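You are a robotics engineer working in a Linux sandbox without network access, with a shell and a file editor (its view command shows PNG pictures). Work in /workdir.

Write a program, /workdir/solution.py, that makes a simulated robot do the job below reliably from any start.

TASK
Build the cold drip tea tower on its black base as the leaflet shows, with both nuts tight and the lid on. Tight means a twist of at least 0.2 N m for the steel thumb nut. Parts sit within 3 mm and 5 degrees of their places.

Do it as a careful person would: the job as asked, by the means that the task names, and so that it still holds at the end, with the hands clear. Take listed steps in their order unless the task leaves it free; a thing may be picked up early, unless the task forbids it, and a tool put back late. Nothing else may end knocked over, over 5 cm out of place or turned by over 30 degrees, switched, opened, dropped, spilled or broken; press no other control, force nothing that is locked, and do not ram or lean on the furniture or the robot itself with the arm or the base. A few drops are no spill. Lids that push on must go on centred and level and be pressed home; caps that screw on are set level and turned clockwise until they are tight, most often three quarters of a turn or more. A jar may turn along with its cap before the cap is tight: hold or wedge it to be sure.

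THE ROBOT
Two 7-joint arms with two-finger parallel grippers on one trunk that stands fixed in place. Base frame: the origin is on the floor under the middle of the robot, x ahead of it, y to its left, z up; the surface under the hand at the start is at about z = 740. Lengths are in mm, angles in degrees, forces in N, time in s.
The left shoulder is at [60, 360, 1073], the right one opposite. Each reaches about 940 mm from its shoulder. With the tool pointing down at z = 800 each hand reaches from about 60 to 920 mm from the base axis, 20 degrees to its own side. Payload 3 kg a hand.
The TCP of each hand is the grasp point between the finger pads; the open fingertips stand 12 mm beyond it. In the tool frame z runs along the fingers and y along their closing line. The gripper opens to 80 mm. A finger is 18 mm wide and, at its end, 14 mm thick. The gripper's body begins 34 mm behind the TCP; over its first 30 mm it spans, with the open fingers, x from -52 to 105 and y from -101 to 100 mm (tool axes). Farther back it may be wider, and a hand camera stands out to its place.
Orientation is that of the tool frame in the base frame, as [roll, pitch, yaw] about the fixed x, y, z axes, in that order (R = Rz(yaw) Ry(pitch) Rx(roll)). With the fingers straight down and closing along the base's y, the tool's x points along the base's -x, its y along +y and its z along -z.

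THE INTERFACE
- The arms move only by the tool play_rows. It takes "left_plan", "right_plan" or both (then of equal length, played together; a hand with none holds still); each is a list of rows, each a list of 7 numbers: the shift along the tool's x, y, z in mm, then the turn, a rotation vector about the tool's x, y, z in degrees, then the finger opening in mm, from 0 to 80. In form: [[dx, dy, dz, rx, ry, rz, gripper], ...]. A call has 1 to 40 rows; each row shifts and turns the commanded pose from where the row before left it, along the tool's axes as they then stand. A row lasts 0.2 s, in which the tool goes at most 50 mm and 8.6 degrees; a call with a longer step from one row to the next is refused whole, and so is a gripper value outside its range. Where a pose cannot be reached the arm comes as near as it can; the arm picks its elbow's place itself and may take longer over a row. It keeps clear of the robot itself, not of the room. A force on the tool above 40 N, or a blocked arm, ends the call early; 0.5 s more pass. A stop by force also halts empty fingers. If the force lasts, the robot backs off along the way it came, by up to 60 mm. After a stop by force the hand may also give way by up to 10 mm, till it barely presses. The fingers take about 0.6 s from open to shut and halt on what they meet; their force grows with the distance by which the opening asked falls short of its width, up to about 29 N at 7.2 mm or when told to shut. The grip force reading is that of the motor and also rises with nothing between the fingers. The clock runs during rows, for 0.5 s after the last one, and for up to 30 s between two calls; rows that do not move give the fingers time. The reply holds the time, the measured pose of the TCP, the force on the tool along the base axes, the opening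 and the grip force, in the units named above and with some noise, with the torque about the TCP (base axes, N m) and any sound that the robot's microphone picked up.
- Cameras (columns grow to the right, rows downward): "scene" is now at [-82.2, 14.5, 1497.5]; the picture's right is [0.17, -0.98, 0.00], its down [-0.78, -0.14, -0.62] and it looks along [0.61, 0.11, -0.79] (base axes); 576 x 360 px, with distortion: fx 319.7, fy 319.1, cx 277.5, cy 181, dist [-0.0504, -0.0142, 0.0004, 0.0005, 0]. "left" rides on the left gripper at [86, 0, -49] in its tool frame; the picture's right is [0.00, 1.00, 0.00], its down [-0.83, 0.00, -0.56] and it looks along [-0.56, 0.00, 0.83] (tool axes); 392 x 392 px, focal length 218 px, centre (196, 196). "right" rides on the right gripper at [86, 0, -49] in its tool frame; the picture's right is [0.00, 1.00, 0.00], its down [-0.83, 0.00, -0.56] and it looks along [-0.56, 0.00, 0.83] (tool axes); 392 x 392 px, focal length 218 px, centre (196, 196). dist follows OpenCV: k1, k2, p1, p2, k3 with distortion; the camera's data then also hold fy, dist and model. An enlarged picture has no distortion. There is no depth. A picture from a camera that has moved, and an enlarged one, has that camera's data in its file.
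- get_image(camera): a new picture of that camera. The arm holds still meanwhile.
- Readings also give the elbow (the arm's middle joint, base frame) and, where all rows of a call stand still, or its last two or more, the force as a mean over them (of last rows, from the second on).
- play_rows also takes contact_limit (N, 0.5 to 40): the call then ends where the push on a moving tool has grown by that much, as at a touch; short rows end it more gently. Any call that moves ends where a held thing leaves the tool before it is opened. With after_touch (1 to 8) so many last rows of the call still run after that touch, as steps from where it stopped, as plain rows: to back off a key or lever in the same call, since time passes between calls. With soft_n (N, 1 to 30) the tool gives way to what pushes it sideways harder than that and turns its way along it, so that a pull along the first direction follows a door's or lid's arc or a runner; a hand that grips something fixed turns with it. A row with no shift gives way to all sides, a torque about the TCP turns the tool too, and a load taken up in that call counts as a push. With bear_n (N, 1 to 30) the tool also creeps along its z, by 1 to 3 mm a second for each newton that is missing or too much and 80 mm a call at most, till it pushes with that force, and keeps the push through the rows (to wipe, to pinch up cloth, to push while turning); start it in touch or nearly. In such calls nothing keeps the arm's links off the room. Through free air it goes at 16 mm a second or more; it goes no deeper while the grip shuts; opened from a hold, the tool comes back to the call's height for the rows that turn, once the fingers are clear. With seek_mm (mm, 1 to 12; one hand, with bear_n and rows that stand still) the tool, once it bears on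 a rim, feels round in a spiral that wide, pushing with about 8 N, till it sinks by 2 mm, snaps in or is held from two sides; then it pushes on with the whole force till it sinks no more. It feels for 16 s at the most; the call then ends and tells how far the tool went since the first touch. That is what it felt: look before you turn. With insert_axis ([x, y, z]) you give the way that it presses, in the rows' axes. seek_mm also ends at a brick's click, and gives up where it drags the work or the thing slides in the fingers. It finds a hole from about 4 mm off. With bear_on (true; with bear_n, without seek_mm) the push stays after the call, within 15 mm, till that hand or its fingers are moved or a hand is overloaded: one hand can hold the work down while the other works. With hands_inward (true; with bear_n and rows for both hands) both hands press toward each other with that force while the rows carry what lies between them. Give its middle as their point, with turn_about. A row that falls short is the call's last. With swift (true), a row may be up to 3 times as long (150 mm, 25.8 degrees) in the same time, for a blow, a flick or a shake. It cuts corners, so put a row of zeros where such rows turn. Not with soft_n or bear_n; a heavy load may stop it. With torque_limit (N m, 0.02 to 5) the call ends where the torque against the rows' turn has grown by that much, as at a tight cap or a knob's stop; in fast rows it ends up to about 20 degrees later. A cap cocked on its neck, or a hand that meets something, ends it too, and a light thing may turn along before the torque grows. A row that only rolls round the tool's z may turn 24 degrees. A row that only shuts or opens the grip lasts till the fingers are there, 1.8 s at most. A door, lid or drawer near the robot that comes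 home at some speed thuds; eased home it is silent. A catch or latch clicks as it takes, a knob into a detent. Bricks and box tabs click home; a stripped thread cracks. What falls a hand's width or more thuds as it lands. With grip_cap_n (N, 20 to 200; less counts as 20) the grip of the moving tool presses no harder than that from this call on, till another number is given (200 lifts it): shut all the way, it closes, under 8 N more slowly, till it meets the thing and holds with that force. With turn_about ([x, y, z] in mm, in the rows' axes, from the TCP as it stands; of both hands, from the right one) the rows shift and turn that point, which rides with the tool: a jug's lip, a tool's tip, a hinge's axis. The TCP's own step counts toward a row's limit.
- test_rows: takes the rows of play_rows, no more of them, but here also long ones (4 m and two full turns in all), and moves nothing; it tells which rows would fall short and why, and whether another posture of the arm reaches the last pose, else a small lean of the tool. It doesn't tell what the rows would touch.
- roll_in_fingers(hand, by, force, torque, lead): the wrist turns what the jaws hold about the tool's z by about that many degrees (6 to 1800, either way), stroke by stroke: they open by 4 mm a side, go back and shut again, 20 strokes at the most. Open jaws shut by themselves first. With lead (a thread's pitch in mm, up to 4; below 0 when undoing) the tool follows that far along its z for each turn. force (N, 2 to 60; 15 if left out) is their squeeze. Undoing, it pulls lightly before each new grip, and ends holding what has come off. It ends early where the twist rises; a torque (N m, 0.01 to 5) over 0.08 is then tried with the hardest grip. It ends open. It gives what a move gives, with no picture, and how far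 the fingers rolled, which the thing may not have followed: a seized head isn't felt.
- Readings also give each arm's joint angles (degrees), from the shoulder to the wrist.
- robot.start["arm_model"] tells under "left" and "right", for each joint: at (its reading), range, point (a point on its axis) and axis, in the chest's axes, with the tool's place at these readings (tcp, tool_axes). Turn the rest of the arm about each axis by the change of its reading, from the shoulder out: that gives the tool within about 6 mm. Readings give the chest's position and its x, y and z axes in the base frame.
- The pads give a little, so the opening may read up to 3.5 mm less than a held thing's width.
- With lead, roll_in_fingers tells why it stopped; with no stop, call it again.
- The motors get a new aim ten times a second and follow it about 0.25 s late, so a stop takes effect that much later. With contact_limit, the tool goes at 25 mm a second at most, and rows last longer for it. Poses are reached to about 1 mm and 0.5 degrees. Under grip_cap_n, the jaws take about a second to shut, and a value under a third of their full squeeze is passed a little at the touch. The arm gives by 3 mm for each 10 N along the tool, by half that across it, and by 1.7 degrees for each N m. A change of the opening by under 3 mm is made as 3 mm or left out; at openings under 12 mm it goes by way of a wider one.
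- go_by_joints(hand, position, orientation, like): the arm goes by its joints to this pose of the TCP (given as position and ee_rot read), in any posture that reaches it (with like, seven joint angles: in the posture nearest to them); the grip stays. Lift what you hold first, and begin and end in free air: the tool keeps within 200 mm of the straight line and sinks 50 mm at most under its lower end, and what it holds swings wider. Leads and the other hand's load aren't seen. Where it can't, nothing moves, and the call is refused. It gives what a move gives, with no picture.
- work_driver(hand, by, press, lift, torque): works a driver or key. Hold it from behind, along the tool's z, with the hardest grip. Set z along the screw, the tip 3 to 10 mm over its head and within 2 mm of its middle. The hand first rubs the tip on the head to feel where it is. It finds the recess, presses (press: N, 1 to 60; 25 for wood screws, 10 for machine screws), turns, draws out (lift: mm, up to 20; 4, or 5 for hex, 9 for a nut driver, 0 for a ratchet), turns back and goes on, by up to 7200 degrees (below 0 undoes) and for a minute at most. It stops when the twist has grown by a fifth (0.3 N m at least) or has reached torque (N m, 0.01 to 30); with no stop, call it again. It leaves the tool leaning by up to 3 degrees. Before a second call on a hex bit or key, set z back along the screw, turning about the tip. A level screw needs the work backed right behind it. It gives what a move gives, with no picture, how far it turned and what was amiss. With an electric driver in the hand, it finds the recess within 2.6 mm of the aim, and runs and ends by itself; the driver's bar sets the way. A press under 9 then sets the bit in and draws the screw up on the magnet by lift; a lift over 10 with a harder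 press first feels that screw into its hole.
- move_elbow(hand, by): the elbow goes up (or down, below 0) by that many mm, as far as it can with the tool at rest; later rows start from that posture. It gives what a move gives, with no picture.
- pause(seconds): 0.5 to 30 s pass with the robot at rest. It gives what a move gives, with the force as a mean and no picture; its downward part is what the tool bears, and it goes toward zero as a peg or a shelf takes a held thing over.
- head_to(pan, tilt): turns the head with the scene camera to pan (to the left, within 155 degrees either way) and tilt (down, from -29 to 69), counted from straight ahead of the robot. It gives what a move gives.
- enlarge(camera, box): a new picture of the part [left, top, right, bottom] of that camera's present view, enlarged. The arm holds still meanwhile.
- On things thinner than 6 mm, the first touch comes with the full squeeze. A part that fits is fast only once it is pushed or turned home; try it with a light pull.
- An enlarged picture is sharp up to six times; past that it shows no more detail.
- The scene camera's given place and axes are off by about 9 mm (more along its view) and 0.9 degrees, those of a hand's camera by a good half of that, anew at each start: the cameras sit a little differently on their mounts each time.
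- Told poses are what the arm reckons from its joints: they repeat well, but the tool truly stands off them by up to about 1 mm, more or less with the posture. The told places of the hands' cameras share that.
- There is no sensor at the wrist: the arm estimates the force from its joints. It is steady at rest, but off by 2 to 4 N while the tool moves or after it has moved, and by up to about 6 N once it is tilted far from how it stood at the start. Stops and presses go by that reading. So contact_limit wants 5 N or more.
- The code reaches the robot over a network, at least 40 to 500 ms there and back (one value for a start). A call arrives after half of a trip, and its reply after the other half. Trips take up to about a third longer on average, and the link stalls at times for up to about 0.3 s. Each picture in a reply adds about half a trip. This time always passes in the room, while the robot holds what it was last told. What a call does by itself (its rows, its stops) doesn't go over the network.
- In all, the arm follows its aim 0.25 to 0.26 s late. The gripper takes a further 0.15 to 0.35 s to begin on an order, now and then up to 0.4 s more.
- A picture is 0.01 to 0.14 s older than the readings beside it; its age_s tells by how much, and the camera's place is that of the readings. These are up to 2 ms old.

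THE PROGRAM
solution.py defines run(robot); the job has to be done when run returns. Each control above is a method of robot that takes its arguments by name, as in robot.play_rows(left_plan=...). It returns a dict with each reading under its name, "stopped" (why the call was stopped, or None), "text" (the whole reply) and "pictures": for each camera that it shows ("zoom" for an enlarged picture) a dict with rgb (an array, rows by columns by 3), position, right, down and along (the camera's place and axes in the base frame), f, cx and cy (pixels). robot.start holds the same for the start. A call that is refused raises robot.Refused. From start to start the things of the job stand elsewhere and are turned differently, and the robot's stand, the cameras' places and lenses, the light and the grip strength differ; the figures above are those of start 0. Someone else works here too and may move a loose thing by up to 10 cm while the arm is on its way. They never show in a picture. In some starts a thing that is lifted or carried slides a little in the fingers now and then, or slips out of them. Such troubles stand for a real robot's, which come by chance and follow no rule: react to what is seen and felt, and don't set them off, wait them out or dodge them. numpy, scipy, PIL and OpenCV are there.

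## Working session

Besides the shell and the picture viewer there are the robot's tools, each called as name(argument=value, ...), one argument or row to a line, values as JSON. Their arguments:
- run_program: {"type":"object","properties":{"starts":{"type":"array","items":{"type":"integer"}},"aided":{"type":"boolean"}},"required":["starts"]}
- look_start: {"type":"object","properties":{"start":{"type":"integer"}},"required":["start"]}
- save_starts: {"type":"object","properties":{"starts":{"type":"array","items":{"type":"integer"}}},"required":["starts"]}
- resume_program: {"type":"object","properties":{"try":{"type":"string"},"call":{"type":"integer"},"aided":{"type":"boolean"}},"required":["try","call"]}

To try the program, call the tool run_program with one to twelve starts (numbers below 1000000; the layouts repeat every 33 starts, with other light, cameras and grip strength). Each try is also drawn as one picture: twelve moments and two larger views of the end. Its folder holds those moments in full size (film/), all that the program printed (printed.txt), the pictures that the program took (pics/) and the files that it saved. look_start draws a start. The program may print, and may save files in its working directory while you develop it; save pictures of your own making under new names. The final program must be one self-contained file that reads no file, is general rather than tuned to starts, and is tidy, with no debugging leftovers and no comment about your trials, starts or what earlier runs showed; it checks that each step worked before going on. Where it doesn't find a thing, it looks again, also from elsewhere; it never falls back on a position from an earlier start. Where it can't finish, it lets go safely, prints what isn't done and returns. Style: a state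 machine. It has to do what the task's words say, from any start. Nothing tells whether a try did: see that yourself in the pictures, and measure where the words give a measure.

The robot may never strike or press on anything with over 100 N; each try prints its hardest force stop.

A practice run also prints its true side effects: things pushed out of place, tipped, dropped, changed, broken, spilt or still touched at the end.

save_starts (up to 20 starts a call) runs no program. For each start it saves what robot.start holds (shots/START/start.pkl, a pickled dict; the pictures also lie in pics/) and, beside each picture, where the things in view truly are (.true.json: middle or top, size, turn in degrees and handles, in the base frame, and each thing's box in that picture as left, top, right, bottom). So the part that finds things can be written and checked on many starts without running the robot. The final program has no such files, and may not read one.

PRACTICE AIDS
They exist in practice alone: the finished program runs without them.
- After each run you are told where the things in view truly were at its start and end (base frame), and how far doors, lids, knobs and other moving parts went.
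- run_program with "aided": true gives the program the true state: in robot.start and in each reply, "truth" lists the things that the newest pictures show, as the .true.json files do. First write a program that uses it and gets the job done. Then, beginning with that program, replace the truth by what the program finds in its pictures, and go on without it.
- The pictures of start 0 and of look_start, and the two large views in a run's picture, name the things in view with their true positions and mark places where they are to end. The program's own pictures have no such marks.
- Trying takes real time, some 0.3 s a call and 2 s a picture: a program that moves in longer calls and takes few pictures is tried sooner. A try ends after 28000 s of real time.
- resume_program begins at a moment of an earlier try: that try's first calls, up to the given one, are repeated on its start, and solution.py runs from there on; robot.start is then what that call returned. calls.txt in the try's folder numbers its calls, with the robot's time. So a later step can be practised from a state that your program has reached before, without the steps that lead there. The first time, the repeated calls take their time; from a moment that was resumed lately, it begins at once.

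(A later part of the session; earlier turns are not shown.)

```bash
cd /workdir && cat src/d_arm.py src/e_scene.py
```

```text
# ---------------------------------------------------------------------------------------------
# The arms
# ---------------------------------------------------------------------------------------------

CAMERA_MOUNT = frame((86.0, 0.0, -49.2), yaw=90.0, roll=-34.17)
CAMERA_FOCAL, CAMERA_SIZE = 218.3, 392
ELBOW_STRAIGHT = 27.0
TOUCH = 6.0                 # the force, in N, that counts as a touch
ROOM = 22.0                 # the gap that a travelling arm keeps where it can
SELF_MARGIN = 30.0
# Spheres that cover the forearm: how far back from the wrist, how far aside, and the radius.
FOREARM = ((0, -8, 50), (0, 25, 50), (0, 60, 51), (0, 92, 50), (45, 92, 48), (90, 85, 46), (135, 70, 48),
           (175, 40, 58), (215, 15, 62), (255, 0, 62), (300, 0, 62), (345, 0, 62))

Leg = namedtuple("Leg", "stops gap")


class Chain:
    """An arm's joints: which poses it reaches, and where its links then are."""

    def __init__(self, start, side):
        model = start["arm_model"][side]
        chest = pose_of(start["chest position"], np.transpose(start["chest axes"]))
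        self.points = apply(chest, model["point"])
        self.axes = unit(np.array(model["axis"]) @ chest[:3, :3].T)
        self.tool = chest @ pose_of(model["tcp"], np.transpose(model["tool_axes"]))
        self.at, self.limits = np.array(model["at"]), np.array(model["range"], float)
        self.limits[3, 0] = ELBOW_STRAIGHT + 3
        self.shoulder, self.sense = self.points[0], np.sign(self.axes[0, 2])
        self.middle_twist = -self.sense * self.limits[6].mean()

    def forward(self, joints):
        """The tool's poses, and each joint's point and axis."""
        turn, shift = np.tile(np.eye(3), (len(joints), 1, 1)), np.zeros((len(joints), 3))
        points, axes = [], []
        for point, axis, angle in zip(self.points, self.axes, (joints - self.at).T):
            points.append(turn @ point + shift)
            axes.append(turn @ axis)
            turn = turn @ rotation(angle[:, None] * axis)
            shift = points[-1] - turn @ point
        return pose_of(shift, turn) @ self.tool, np.stack(points, 1), np.stack(axes, 1)

    def coordinates(self, poses):
        """Tool poses as bearing, radius and height from the shoulder, wrist twist and two leans."""
        offset = poses[:, :3, 3] - self.shoulder
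        azimuth = np.degrees(np.arctan2(offset[:, 1], offset[:, 0]))
        turn = poses[:, :3, :3] @ POINTING_DOWN[:3, :3].T
        leans = unit(np.cross(turn[:, 2], UP)) * np.degrees(np.arccos(np.clip(turn[:, 2, 2:], -1, 1)))
        level = turn @ rotation(-leans)
        yaw = np.degrees(np.arctan2(level[:, 1, 0], level[:, 0, 0]))
        twist = self.middle_twist + wrapped(yaw - azimuth - self.middle_twist)
        return np.column_stack([azimuth, length(offset[:, :2]), poses[:, 2, 3], twist, leans[:, :2]])

    def poses(self, coordinates):
        azimuth, radius, z, twist, lean_x, lean_y = np.transpose(coordinates)
        x = self.shoulder[0] + radius * np.cos(np.radians(azimuth))
        y = self.shoulder[1] + radius * np.sin(np.radians(azimuth))
        turn = rotation((azimuth + twist)[:, None] * UP) @ rotation(np.column_stack([lean_x, lean_y, 0 * z]))
        return pose_of(np.column_stack([x, y, z]), turn @ POINTING_DOWN[:3, :3])

    def between(self, first, last, pace):
        """Tool poses, one for each row, that lead from one pose to another and come to rest."""
        start, end = self.coordinates(np.array([first, last]))
        change = end - start
        way = length(np.array([np.radians(change[0]) * max(start[1], end[1]), change[1], change[2]]))
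        turn = abs(change[0] + change[3]) + length(change[4:])
        count = int(1.5 * max(way / pace, turn / 8)) + 1
        time = np.minimum(np.arange(1, count + 2)[:, None] / count, 1)
        return self.poses(start + time ** 2 * (3 - 2 * time) * change)

    def solve(self, poses):
        """Joint angles with the elbow up, and how far they are from their limits (below 0: beyond)."""
        coordinates, free = self.coordinates(poses), [0, 1, 3, 4, 5, 6]
        joints = np.tile([0.0, 10.0, 0.0, 110.0, 0.0, 60.0, 0.0], (len(poses), 1))
        joints[:, 0], joints[:, 6] = self.sense * coordinates[:, 0], -self.sense * coordinates[:, 3]
        for _ in range(16):
            tools, points, axes = self.forward(joints)
            turn = rotation_vector(poses[:, :3, :3] @ tools[:, :3, :3].transpose(0, 2, 1))
            error = np.hstack([poses[:, :3, 3] - tools[:, :3, 3], 200 * np.radians(turn)])
            change = np.concatenate([np.cross(axes, tools[:, None, :3, 3] - points), 200 * axes], 2)[:, free]
            normal = change @ change.transpose(0, 2, 1) + 20 * np.eye(6)
            step = np.degrees(np.linalg.solve(normal, change @ error[..., None])[..., 0])
            joints[:, free] += step / np.maximum(1, abs(step).max(1, keepdims=True) / 25)
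            joints[:, 3] = np.maximum(joints[:, 3], ELBOW_STRAIGHT + 2)
        ease = np.minimum(joints - self.limits[:, 0], self.limits[:, 1] - joints).min(1)
        return joints, np.where(length(error) < 1, ease, -length(error))

    def spheres(self, joints):
        """The tool's poses, and spheres (x, y, z, radius) that cover the arm from elbow to wrist."""
        tools, points, axes = self.forward(joints)
        elbow, wrist, inwards = points[:, 3], points[:, 4], self.sense * axes[:, 5]
        forearm = unit(axes[:, 4] * np.sign(((elbow - wrist) * axes[:, 4]).sum(1, keepdims=True)))
        balls = [(wrist + back * forearm + aside * inwards, radius) for back, aside, radius in FOREARM]
        balls += [(elbow, 85)] + [(tools[:, :3, 3] - back * tools[:, :3, 2], 48) for back in (180, 210, 245)]
        balls.append(((balls[0][0] + balls[-2][0]) / 2, 48))
        balls = [np.column_stack([centre, np.full(len(centre), radius)]) for centre, radius in balls]
        return tools, np.stack(balls, 1)

    def cloud(self, joints):
        """The arm and its hand in one posture, with the margin by which the other arm keeps off."""
        tools, balls = self.spheres(joints[None])
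        column = [[*self.shoulder - drop * UP, 100] for drop in range(-70, 350, 70)]
        return np.vstack([balls[0], cloud_of([Body(PALM, tools[0])]), column]) + [0, 0, 0, SELF_MARGIN]

    def gaps(self, joints, cloud, opening, load=None):
        """For each posture, the least gap to the cloud and, but for the fingers, to the table."""
        gaps = []
        for pose, balls in zip(*self.spheres(joints)):
            local = apply(inverse(pose), cloud[:, :3])
            near = length(local - [0, 0, -50]) < 220 + cloud[:, 3]
            local, radii = local[near], cloud[near, 3]
            high = cloud[cloud[:, 2] + cloud[:, 3] > balls[:, 2].min() - 120]
            found = [lowest(pose, PALM.corners) - TABLE, PALM.distance(local) - radii,
                     finger_shape(round(opening)).distance(local) - radii,
                     length(high[:, None, :3] - balls[:, :3]) - high[:, 3:] - balls[:, 3]]
            if load:
                found += [load.shape.distance(apply(inverse(load.pose), local)) - radii,
                          lowest(pose, corners_of(load)) - TABLE]
            gaps.append(min(values.min(initial=60) for values in found))
        return np.array(gaps)


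class Arm:
    """One arm with its gripper and its camera."""

    def __init__(self, robot, side):
        self.robot, self.side = robot, side
        self.chain, self.camera = Chain(robot.start, side), Camera()
        self.outwards = np.sign(self.chain.shoulder[1])
        self.home = tool_pose((340, 525 * self.outwards, 1220), 0)
        self.stowed = self.chain.cloud(self.chain.solve(self.home[None])[0][0])
        self.opening = 80.0         # the commanded opening
        self.load = None            # the held body, in the tool's frame
        self.read(robot.start)
        self.aim = self.pose        # the commanded pose, from which rows are counted

    def read(self, reply):
        self.reply, self.stopped = reply, reply.get("stopped")
        self.pose = frame(reply[self.side + "_position"], *reply[self.side + "_ee_rot"][::-1])
        self.width = reply[self.side + "_gripper_width"]
        self.joints = np.array(reply[self.side + "_joint angles"])

    def check_load(self):
        if self.load and (self.width < self.opening + 3 or "left the tool" in (self.stopped or "")):
            self.load = None
            raise Trouble("the part has left the fingers")

    @property
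    def held(self):
        """The held body where it now is."""
        return Body(self.load.shape, self.pose @ self.load.pose)

    def corners(self):
        """Of the hand and its load, in the tool's frame."""
        loads = [corners_of(self.load)] if self.load else []
        return np.vstack([PALM.corners, finger_shape(round(self.width)).corners, *loads])

    # ----- short moves, by rows

    def play(self, poses, **options):
        """Plays a row for each pose, and tells whether all of them ran."""
        for first in range(0, len(poses), 40):
            rows, aim = [], self.aim
            for pose in poses[first:first + 40]:
                step, aim = inverse(aim) @ pose, pose
                rows.append(np.r_[step[:3, 3], rotation_vector(step[:3, :3]), self.opening].tolist())
            self.read(self.robot.play_rows(**{self.side + "_plan": rows}, **options))
            distance, angle = apart(aim, self.pose)
            self.aim = self.pose if self.stopped or distance > 3 or angle > 1 else aim
            self.check_load()
            if self.stopped or distance > 15 or angle > 5:
                return False
        return True

    def refresh(self):
        """Takes new readings; they tell whether the load is still there."""
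        self.play([self.aim])

    def glide(self, goal, pace, **options):
        return self.play(self.chain.between(self.aim, goal, pace), **options)

    def go(self, goal, pace=40.0):
        if not self.glide(goal, pace):
            raise Trouble(f"the {self.side} arm was stopped ({self.stopped or 'out of reach'})")

    def rise(self, way, pace=25.0):
        self.go(shifted(self.aim, way * UP), pace)

    def steer(self, goal, point=(0, 0, 0), tolerance=0.4, tries=4):
        """Corrects the pose in small steps till a point that rides on the tool is where it belongs."""
        for attempt in range(tries):
            error = apply(goal, point) - apply(self.pose, point)
            turn = rotation_vector(goal[:3, :3] @ self.pose[:3, :3].T)
            if length(error * [1, 1, 0.3]) < tolerance and length(turn) < 1.1 * tolerance:
                break
            gain = 0.9 if attempt == 0 and length(error) > 1.5 else 0.6
            axes = rotation(gain * turn * (length(turn) > 0.5 * tolerance)) @ self.aim[:3, :3]
            nearer = pose_of(apply(self.aim, point) + gain * error - axes @ point, axes)
            if not self.glide(nearer, 4.0, contact_limit=TOUCH):
                break

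    def lower(self, stretches, limit=TOUCH, up=UP):
        """Goes down by stretches of (way, way in a row), and tells whether it touched something."""
        steps = [way / np.ceil(way / pace) for way, pace in stretches if way > 0
                 for _ in range(int(np.ceil(way / pace)))]
        return not self.play([shifted(self.aim, -way * up) for way in np.cumsum(steps)], contact_limit=limit)

    def feel_in(self):
        """Feels around under a light push till the load sinks on."""
        self.play([self.aim] * 2, bear_n=TOUCH, seek_mm=2.0)
        self.aim = self.pose

    # ----- long moves, by the joints

    def leg(self, start, end, cloud, floor=0.0, first=None):
        """The stops between two sets of coordinates, and the least gap on the way through them."""
        change = abs(end - start)
        count = int(max(change[0] / 50, change[1:3].max() / 260, length(change[4:]) / 55)) + 2
        poses = self.chain.poses(np.linspace(start, end, count))
        joints, ease = self.chain.solve(poses)
        if first is not None:
            joints[0], ease[0] = first, 0
        if ease.min() < 0:
            return Leg([], -np.inf)
        path = np.vstack([np.linspace(a, b, int(max(abs(b - a) / [2, 2, 2, 2, 5, 5, 8])) + 2)
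                          for a, b in zip(joints, joints[1:])])
        if lowest(self.chain.forward(path)[0], self.corners()).min() < floor:
            return Leg([], -np.inf)
        gaps = self.chain.gaps(path, cloud, self.width, self.load)
        # A leg out of a tight place is as good as it can be if it gets no tighter.
        gap = ROOM if not floor and gaps.min() > gaps[0] - 1 else gaps.min()
        return Leg(list(zip(poses, joints)), min(gap, ROOM))

    def exits(self, place, height, cloud, first=None):
        """The two best legs from a place up to a height, each with the coordinates of its end."""
        ends = [(place[0], np.clip(place[1], 330, radius), height, place[3], *share * place[4:].round(1))
                for share, radius in itertools.product((1, 0), (900, 740, 620, 500))]
        legs = [(self.leg(place, end, cloud, first=first), end) for end in np.array([*dict.fromkeys(ends)])]
        return sorted((entry for entry in legs if entry[0].gap > 3), key=lambda entry: -entry[0].gap)[:2]

    def route(self, goal, cloud, floor):
        """The stops of the lowest way to the goal that is in reach and has room all along."""
        start, end = self.chain.coordinates(np.array([self.pose, goal]))
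        best = Leg([], 3.0)
        for height in max(start[2], end[2]) + np.array([0, 40, 80, 130, 190, 260, 340]):
            exits = self.exits(start, height, cloud, self.joints), self.exits(end, height, cloud)
            for (up, over_start), (down, over_end) in itertools.product(*exits):
                over = self.leg(over_start, over_end, cloud, floor)
                gap = min(up.gap, over.gap, down.gap)
                if gap > best.gap:
                    best = Leg(up.stops[1:] + over.stops[1:] + down.stops[-2::-1], gap)
                if best.gap >= ROOM:
                    return best.stops
        if not best.stops:
            raise Trouble(f"the {self.side} arm has no free way")
        return best.stops

    def travel(self, goal, cloud, floor):
        """Goes to the goal; on the level part of the way, hand and load stay over the floor."""
        for pose, joints in self.route(goal, cloud, floor):
            if max(apart(self.aim, pose)) > 1.5:
                self.swing(pose, joints)

    def swing(self, pose, joints, splits=3):
        """Goes to the pose by the joints; a way that the robot refuses is asked for in halves."""
        angles = Rotation.from_matrix(pose[:3, :3]).as_euler("xyz", degrees=True)
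        try:
            self.read(self.robot.go_by_joints(hand=self.side, position=pose[:3, 3].tolist(),
                                              orientation=angles.tolist(), like=joints.tolist()))
        except self.robot.Refused:
            if not splits:
                raise
            halfway = (self.joints + joints) / 2
            self.swing(self.chain.forward(halfway[None])[0][0], halfway, splits - 1)
            self.swing(pose, joints, splits - 1)
            return
        arrived = not self.stopped and apart(self.pose, pose)[0] < 5
        self.aim = pose if arrived else self.pose
        self.check_load()
        if not arrived:
            raise Trouble(f"the {self.side} arm was stopped on its way ({self.stopped})")

    # ----- the fingers and the camera

    def set_fingers(self, opening):
        self.opening = float(np.clip(opening, 0, 80))
        self.refresh()

    def take(self, load, width):
        """Shuts the fingers on a body of that width, and tells whether they hold it."""
        self.set_fingers(width + 0.5)
        self.set_fingers(width - 12)
        if -7 < self.width - width < 3:
            self.load = load
        return self.load is not None

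    def let_go(self, opening):
        self.load = None
        self.set_fingers(min(opening, self.width + 3.5))
        self.set_fingers(opening)

    def screw(self, torque, pitch):
        """Turns on what the fingers hold, and tells whether it has got that tight."""
        self.load = None
        self.read(self.robot.roll_in_fingers(hand=self.side, by=1800, force=15, torque=torque, lead=pitch))
        self.aim, self.opening = self.pose, self.width
        return "torque asked for" in (self.stopped or "")

    def unwind(self):
        """Rolls the hand where it is till its wrist is well inside its range."""
        twist, sense = self.joints[6], np.sign(self.chain.axes[6] @ self.chain.tool[:3, 2])
        turn = sense * (np.clip(twist, *self.chain.limits[6] + [70, -70]) - twist)
        self.play([self.aim @ frame(yaw=yaw) for yaw in np.linspace(0, turn, int(abs(turn) / 7) + 1)[1:]])

    def frame_around(self, points):
        """The part of the camera's picture that just holds the points; None for all of it."""
        local = apply(inverse(self.pose @ CAMERA_MOUNT @ self.camera.mount), points)
        pixels = CAMERA_SIZE / 2 + CAMERA_FOCAL * local[:, :2] / np.maximum(local[:, 2:], 1)
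        pixels = np.clip(pixels, 0, CAMERA_SIZE)
        side = int(np.clip(1.1 * np.ptp(pixels, axis=0).max() + 8, 66, CAMERA_SIZE))
        left, top = np.clip((pixels.min(0) + pixels.max(0) - side) / 2, 0, CAMERA_SIZE - side).astype(int)
        return (left, top, left + side, top + side) if side < 0.9 * CAMERA_SIZE else None

    def look(self, box=None):
        """A picture from the hand's camera, or of a part of its view."""
        if box is None:
            picture = self.robot.get_image(camera=self.side)["pictures"][self.side]
        else:
            picture = self.robot.enlarge(camera=self.side, box=[*map(int, box)])["pictures"]["zoom"]
        view, expected = View(picture, self.camera), self.pose @ CAMERA_MOUNT
        self.camera.offsets.append(np.r_[view.told[:3, 3] - expected[:3, 3],
                                         rotation_vector(view.told[:3, :3] @ expected[:3, :3].T)])
        view.place()
        view.tool = view.nominal @ inverse(CAMERA_MOUNT)
        hand = (HOUSING, finger_shape(round(self.width)))
        view.riders = [Body(shape, inverse(CAMERA_MOUNT)) for shape in hand]
        return view

    def look_at(self, *bodies):
        return self.look(self.frame_around(corners_of(*bodies)))
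# ---------------------------------------------------------------------------------------------
# The things on the table
# ---------------------------------------------------------------------------------------------

# A part goes into its support at x along it.  Its foot meets the support at the height "entry"
# and comes to rest at the height "seat", where it is pressed with "press" N.  The fingertips
# have to stay over the height "rim".  Heights are counted from the support's foot.
Step = namedtuple("Step", "part support x entry seat press rim", defaults=(TOUCH, 0.0))
NUT_SEAT = UPPER_SHOULDER + SHELF_THICKNESS
STEPS = (
    Step("flask", "base", 0.0, RING_TOP, PLATE_TOP),
    Step("dark shelf", "base", 0.0, UPPER_SHOULDER, LOWER_SHOULDER),
    Step("green glass", "dark shelf", 0.0, SHELF_THICKNESS, SHELF_THICKNESS - SPIGOT),
    Step("sieve", "green glass", 0.0, GREEN_HEIGHT, GREEN_FLOOR, rim=GREEN_HEIGHT),
    Step("pale shelf", "base", 0.0, POST_TOP, UPPER_SHOULDER),
    Step("first nut", "base", -POST_X, POST_TOP, NUT_SEAT),
    Step("second nut", "base", POST_X, POST_TOP, NUT_SEAT),
    Step("blue glass", "pale shelf", 0.0, SHELF_THICKNESS, SHELF_THICKNESS - SPIGOT),
    Step("lid", "blue glass", 0.0, BLUE_HEIGHT, BLUE_HEIGHT - LID_PLUG, press=12.0),
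)
# The plainest parts are looked for first, so that the others cannot be mistaken for them.
SEARCH_ORDER = ("blue glass", "green glass", "flask", "pale shelf", "dark shelf", "lid", "sieve",
                "first nut", "second nut")
WORK_AREA = ((170, -520), (1040, 560))
SEEN = 0.5                  # the least match of a thing that counts as seen


class Scene:
    """Where the things are thought to be."""

    def __init__(self):
        self.places = {}            # the pose of each thing that has been found and is not held
        self.built = []             # the parts that are in the tower and have been checked
        self.table = None           # the outline of the table top
        self.disturbed = False      # whether parts may have fallen over
        self.mistakes = []          # points where the next part was not, though it had seemed so

    def body(self, name):
        return Body(SHAPES[name], self.places[name])

    def bodies(self, *left_out):
        return [self.body(name) for name in self.places if name not in left_out]

    def tower(self):
        return [self.body(name) for name in ["base", *self.built]]

    def over_base(self, point, margin=0.0):
        return (abs(apply(inverse(self.places["base"]), point)[:2]) < np.add((90, 60), margin)).all()

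    def tower_top(self):
        return corners_of(*(body for body in self.bodies() if self.over_base(body.pose[:3, 3])))[:, 2].max()

    def seat(self, step, height=None):
        """A part's pose in the middle of its support, or at a height over it."""
        return self.places[step.support] @ frame((step.x, 0, step.seat if height is None else height))

    def place(self, step):
        """The point where a part's foot belongs, however its support sits in the tower."""
        return np.r_[apply(self.places["base"], (step.x, 0, 0))[:2], self.seat(step)[2, 3]]

    def in_seat(self, step, pose):
        """Whether a part at that pose has entered its seat."""
        foot = inverse(self.seat(step, step.entry)) @ pose
        return length(foot[:2, 3]) < 4 and step.seat - step.entry - 4 < foot[2, 3] < -2 and lean(foot) < 10

    def put(self, name, pose):
        """Notes a thing's pose; the whole tower goes along with any of its parts."""
        old = self.places.get(name, pose)
        pose = SHAPES[name].aligned(pose, old)
        if name == "base" or name in self.built:
            turn = bearing(pose[:3, 0]) - bearing(old[:3, 0]) if SHAPES[name].symmetry == 180 else 0.0
            change = frame((*pose[:2, 3], 0), turn) @ frame((*-old[:2, 3], 0))
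            for member in {"base", *self.built} & set(self.places):
                self.places[member] = change @ self.places[member]
        if name not in self.places or name not in ("base", *self.built):
            self.places[name] = pose

    def target(self, name):
        """The shape by which a thing is measured, and the bodies that may hide it."""
        if name == "base":
            return Tower(self.tower()), self.bodies("base", *self.built)
        return SHAPES[name], self.bodies(name)

    def accept(self, name, views, fits, held=()):
        """Notes the fit that matches best, if it matches well enough, and tells whether it does."""
        shape, others = self.target(name)
        bodies = [Body(shape, fit.pose) for fit in fits]
        matches = np.array([fit.quality for fit in fits])
        for index in np.flatnonzero(matches > SEEN - 0.2):
            matches[index] += 0.2 * colour_match(views, bodies[index], [*others, *held])
            if shape.colour == "edge":      # steel mirrors the table, which blurs its outline
                matches[index] += 0.15 * bareness(views, bodies[index], [*others, *held])
        if matches.max(initial=0) < SEEN:
            return False
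        # Of two outlines that both match, the longer one explains more of the picture.
        sizes = [np.mean([len(outline_of(body, view.eye, [])[0]) for view in views]) for body in bodies]
        self.put(name, fits[np.argmax((matches - SEEN) * sizes)].pose)
        return True

    def find_table(self, views):
        chart = Chart(views, self.bodies(), cell=8.0)
        seen = cv2.morphologyEx(np.uint8(chart.layer("table", 0) > 0.5), cv2.MORPH_OPEN, np.ones((5, 5)))
        things = [body.pose[:2, 3] for body in self.bodies()]
        self.table = cv2.convexHull(np.float32([*chart.cells[seen > 0], *things]))

    def on_table(self, point, margin):
        return cv2.pointPolygonTest(self.table, (float(point[0]), float(point[1])), True) > margin

    def find_leaflet(self, views):
        others = self.bodies("leaflet")
        for rough in Chart(views, others, cell=4.0).candidates(SHAPES["leaflet"], 1):
            if rough.quality > 0.4:
                leaflet = Body(SHAPES["leaflet"], rough.pose)
                self.places["leaflet"] = measure(views, leaflet, others, reach=45.0, turn=7.0).pose

    def find(self, name, views, around=None, fallen=False, reach=150.0):
        """Looks for a thing on the table, everywhere or around a point, standing or also fallen."""
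        shape, others = self.target(name)
        low, high = WORK_AREA if around is None else (around[:2] - reach - 120, around[:2] + reach + 120)
        allowed = None if around is None else lambda cells: length(cells - around[:2]) < reach
        chart = Chart(views, others, low, high)
        standing = [(measure(views, Body(shape, rough.pose), others, reach=9.0), rough.quality)
                    for rough in chart.candidates(shape, 5, allowed)]
        standing = [(fit.quality + colours, fit) for fit, colours in standing if fit.quality > SEEN - 0.15]
        fits = [max(standing, key=lambda entry: entry[0])[1]] if standing else []
        for point in chart.blobs(shape, 10 if shape.colour == "edge" else 3, allowed) if fallen else ():
            fits += measure_fallen(views, shape, point, others) if self.on_table(point, -10) else []
        return self.accept(name, views, [fit for fit in fits if all(
            length(apply(fit.pose, shape.middle) - mistake) > 12 for mistake in self.mistakes)])

    def find_all(self, step, views):
        """Looks for every thing whose place is not known, and tells whether all of them are known now."""
        if self.disturbed:
            self.locate("base", views)
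            for name in self.review(views):
                del self.places[name]
        if "leaflet" not in self.places:
            self.find_leaflet(views)
        for name in SEARCH_ORDER:
            if name not in self.places:
                self.find(name, views, fallen=self.disturbed)
        if self.disturbed and step.part not in self.places and not self.find_in_tower(step, views):
            self.find_on_top(step.part, views)
        self.find_table(views)
        return len(self.places) == len(SHAPES)

    def find_on_top(self, name, views):
        """Looks for a part on the base plate and on the shelves."""
        shape, others = self.target(name)
        boards = [body for body in others if body.shape.symmetry == 180]
        tops = [apply(board.pose, board.shape.boxes[0][1] * UP) for board in boards]
        return any(self.accept(name, views, measure_fallen(views, shape, top, others, 84.0)) for top in tops)

    def find_in_tower(self, step, views):
        """Looks for a part in its seat, or caught on the way into it."""
        shape, others = self.target(step.part)
        seated = measure(views, Body(shape, self.seat(step)), others, 3.0, 2.0)
        offsets = grid(span(3, 1.5), span(3, 1.5), np.arange(0, step.entry - step.seat + 4, 1.5))
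        rough = search(views, shape, [seated.pose], offsets, others, 1.5).pose
        slack = resting_slack(shape, rough, side=1.0, height=3.0, tilt=3.0)
        caught = refine(views, Body(shape, rough), others, slack)
        return self.accept(step.part, views, [caught if caught.quality > seated.quality + 0.1 else seated])

    def confirm(self, name, views, held=()):
        """Measures a thing where it is thought to be, and tells whether it is there."""
        shape, others = self.target(name)
        fit = measure(views, Body(shape, self.places[name]), [*others, *held], 12.0)
        return self.accept(name, views, [fit], held)

    def inspect(self, name, views):
        """Decides anew in which way a part rests where it is."""
        (shape, others), pose = self.target(name), self.places[name]
        point = np.r_[apply(pose, shape.middle)[:2], lowest(pose, shape.corners)]
        fits = [measure(views, self.body(name), others), *measure_fallen(views, shape, point, others, 12.0)]
        return self.accept(name, views, fits)

    def locate(self, name, views, held=()):
        """Measures a thing; if it has been moved, looks around for it."""
        return self.confirm(name, views, held) or self.find(name, views, self.places[name][:3, 3])

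    def review(self, views, held=()):
        """Locates the parts for later steps that the pictures show well, and names those that are gone."""
        gone = []
        for name in (step.part for step in STEPS[len(self.built) + 1:] if step.part in self.places):
            known = self.body(name)
            if shown(views, known, [*self.bodies(name), *held]):
                doubt = min(length(view.eye - known.pose[:3, 3]) for view in views) / 30
                if not self.locate(name, views, held):
                    gone.append(name)
                elif length(corners_of(self.body(name)) - corners_of(known)).max() < doubt:
                    self.places[name] = known.pose
        return gone

    def adjust(self, name, views, held):
        """Corrects a thing's pose by what little of it the pictures show; tells whether it is there."""
        body = self.body(name)
        slack = resting_slack(*body, side=0.8, height=0.2, turn=0.15)
        fit = refine(views, body, [*self.bodies(name), *held], slack, (1.6, 1.1, 0.7))
        if fit.quality > 0.4:
            self.put(name, fit.pose)
        return fit.quality > 0.4
```

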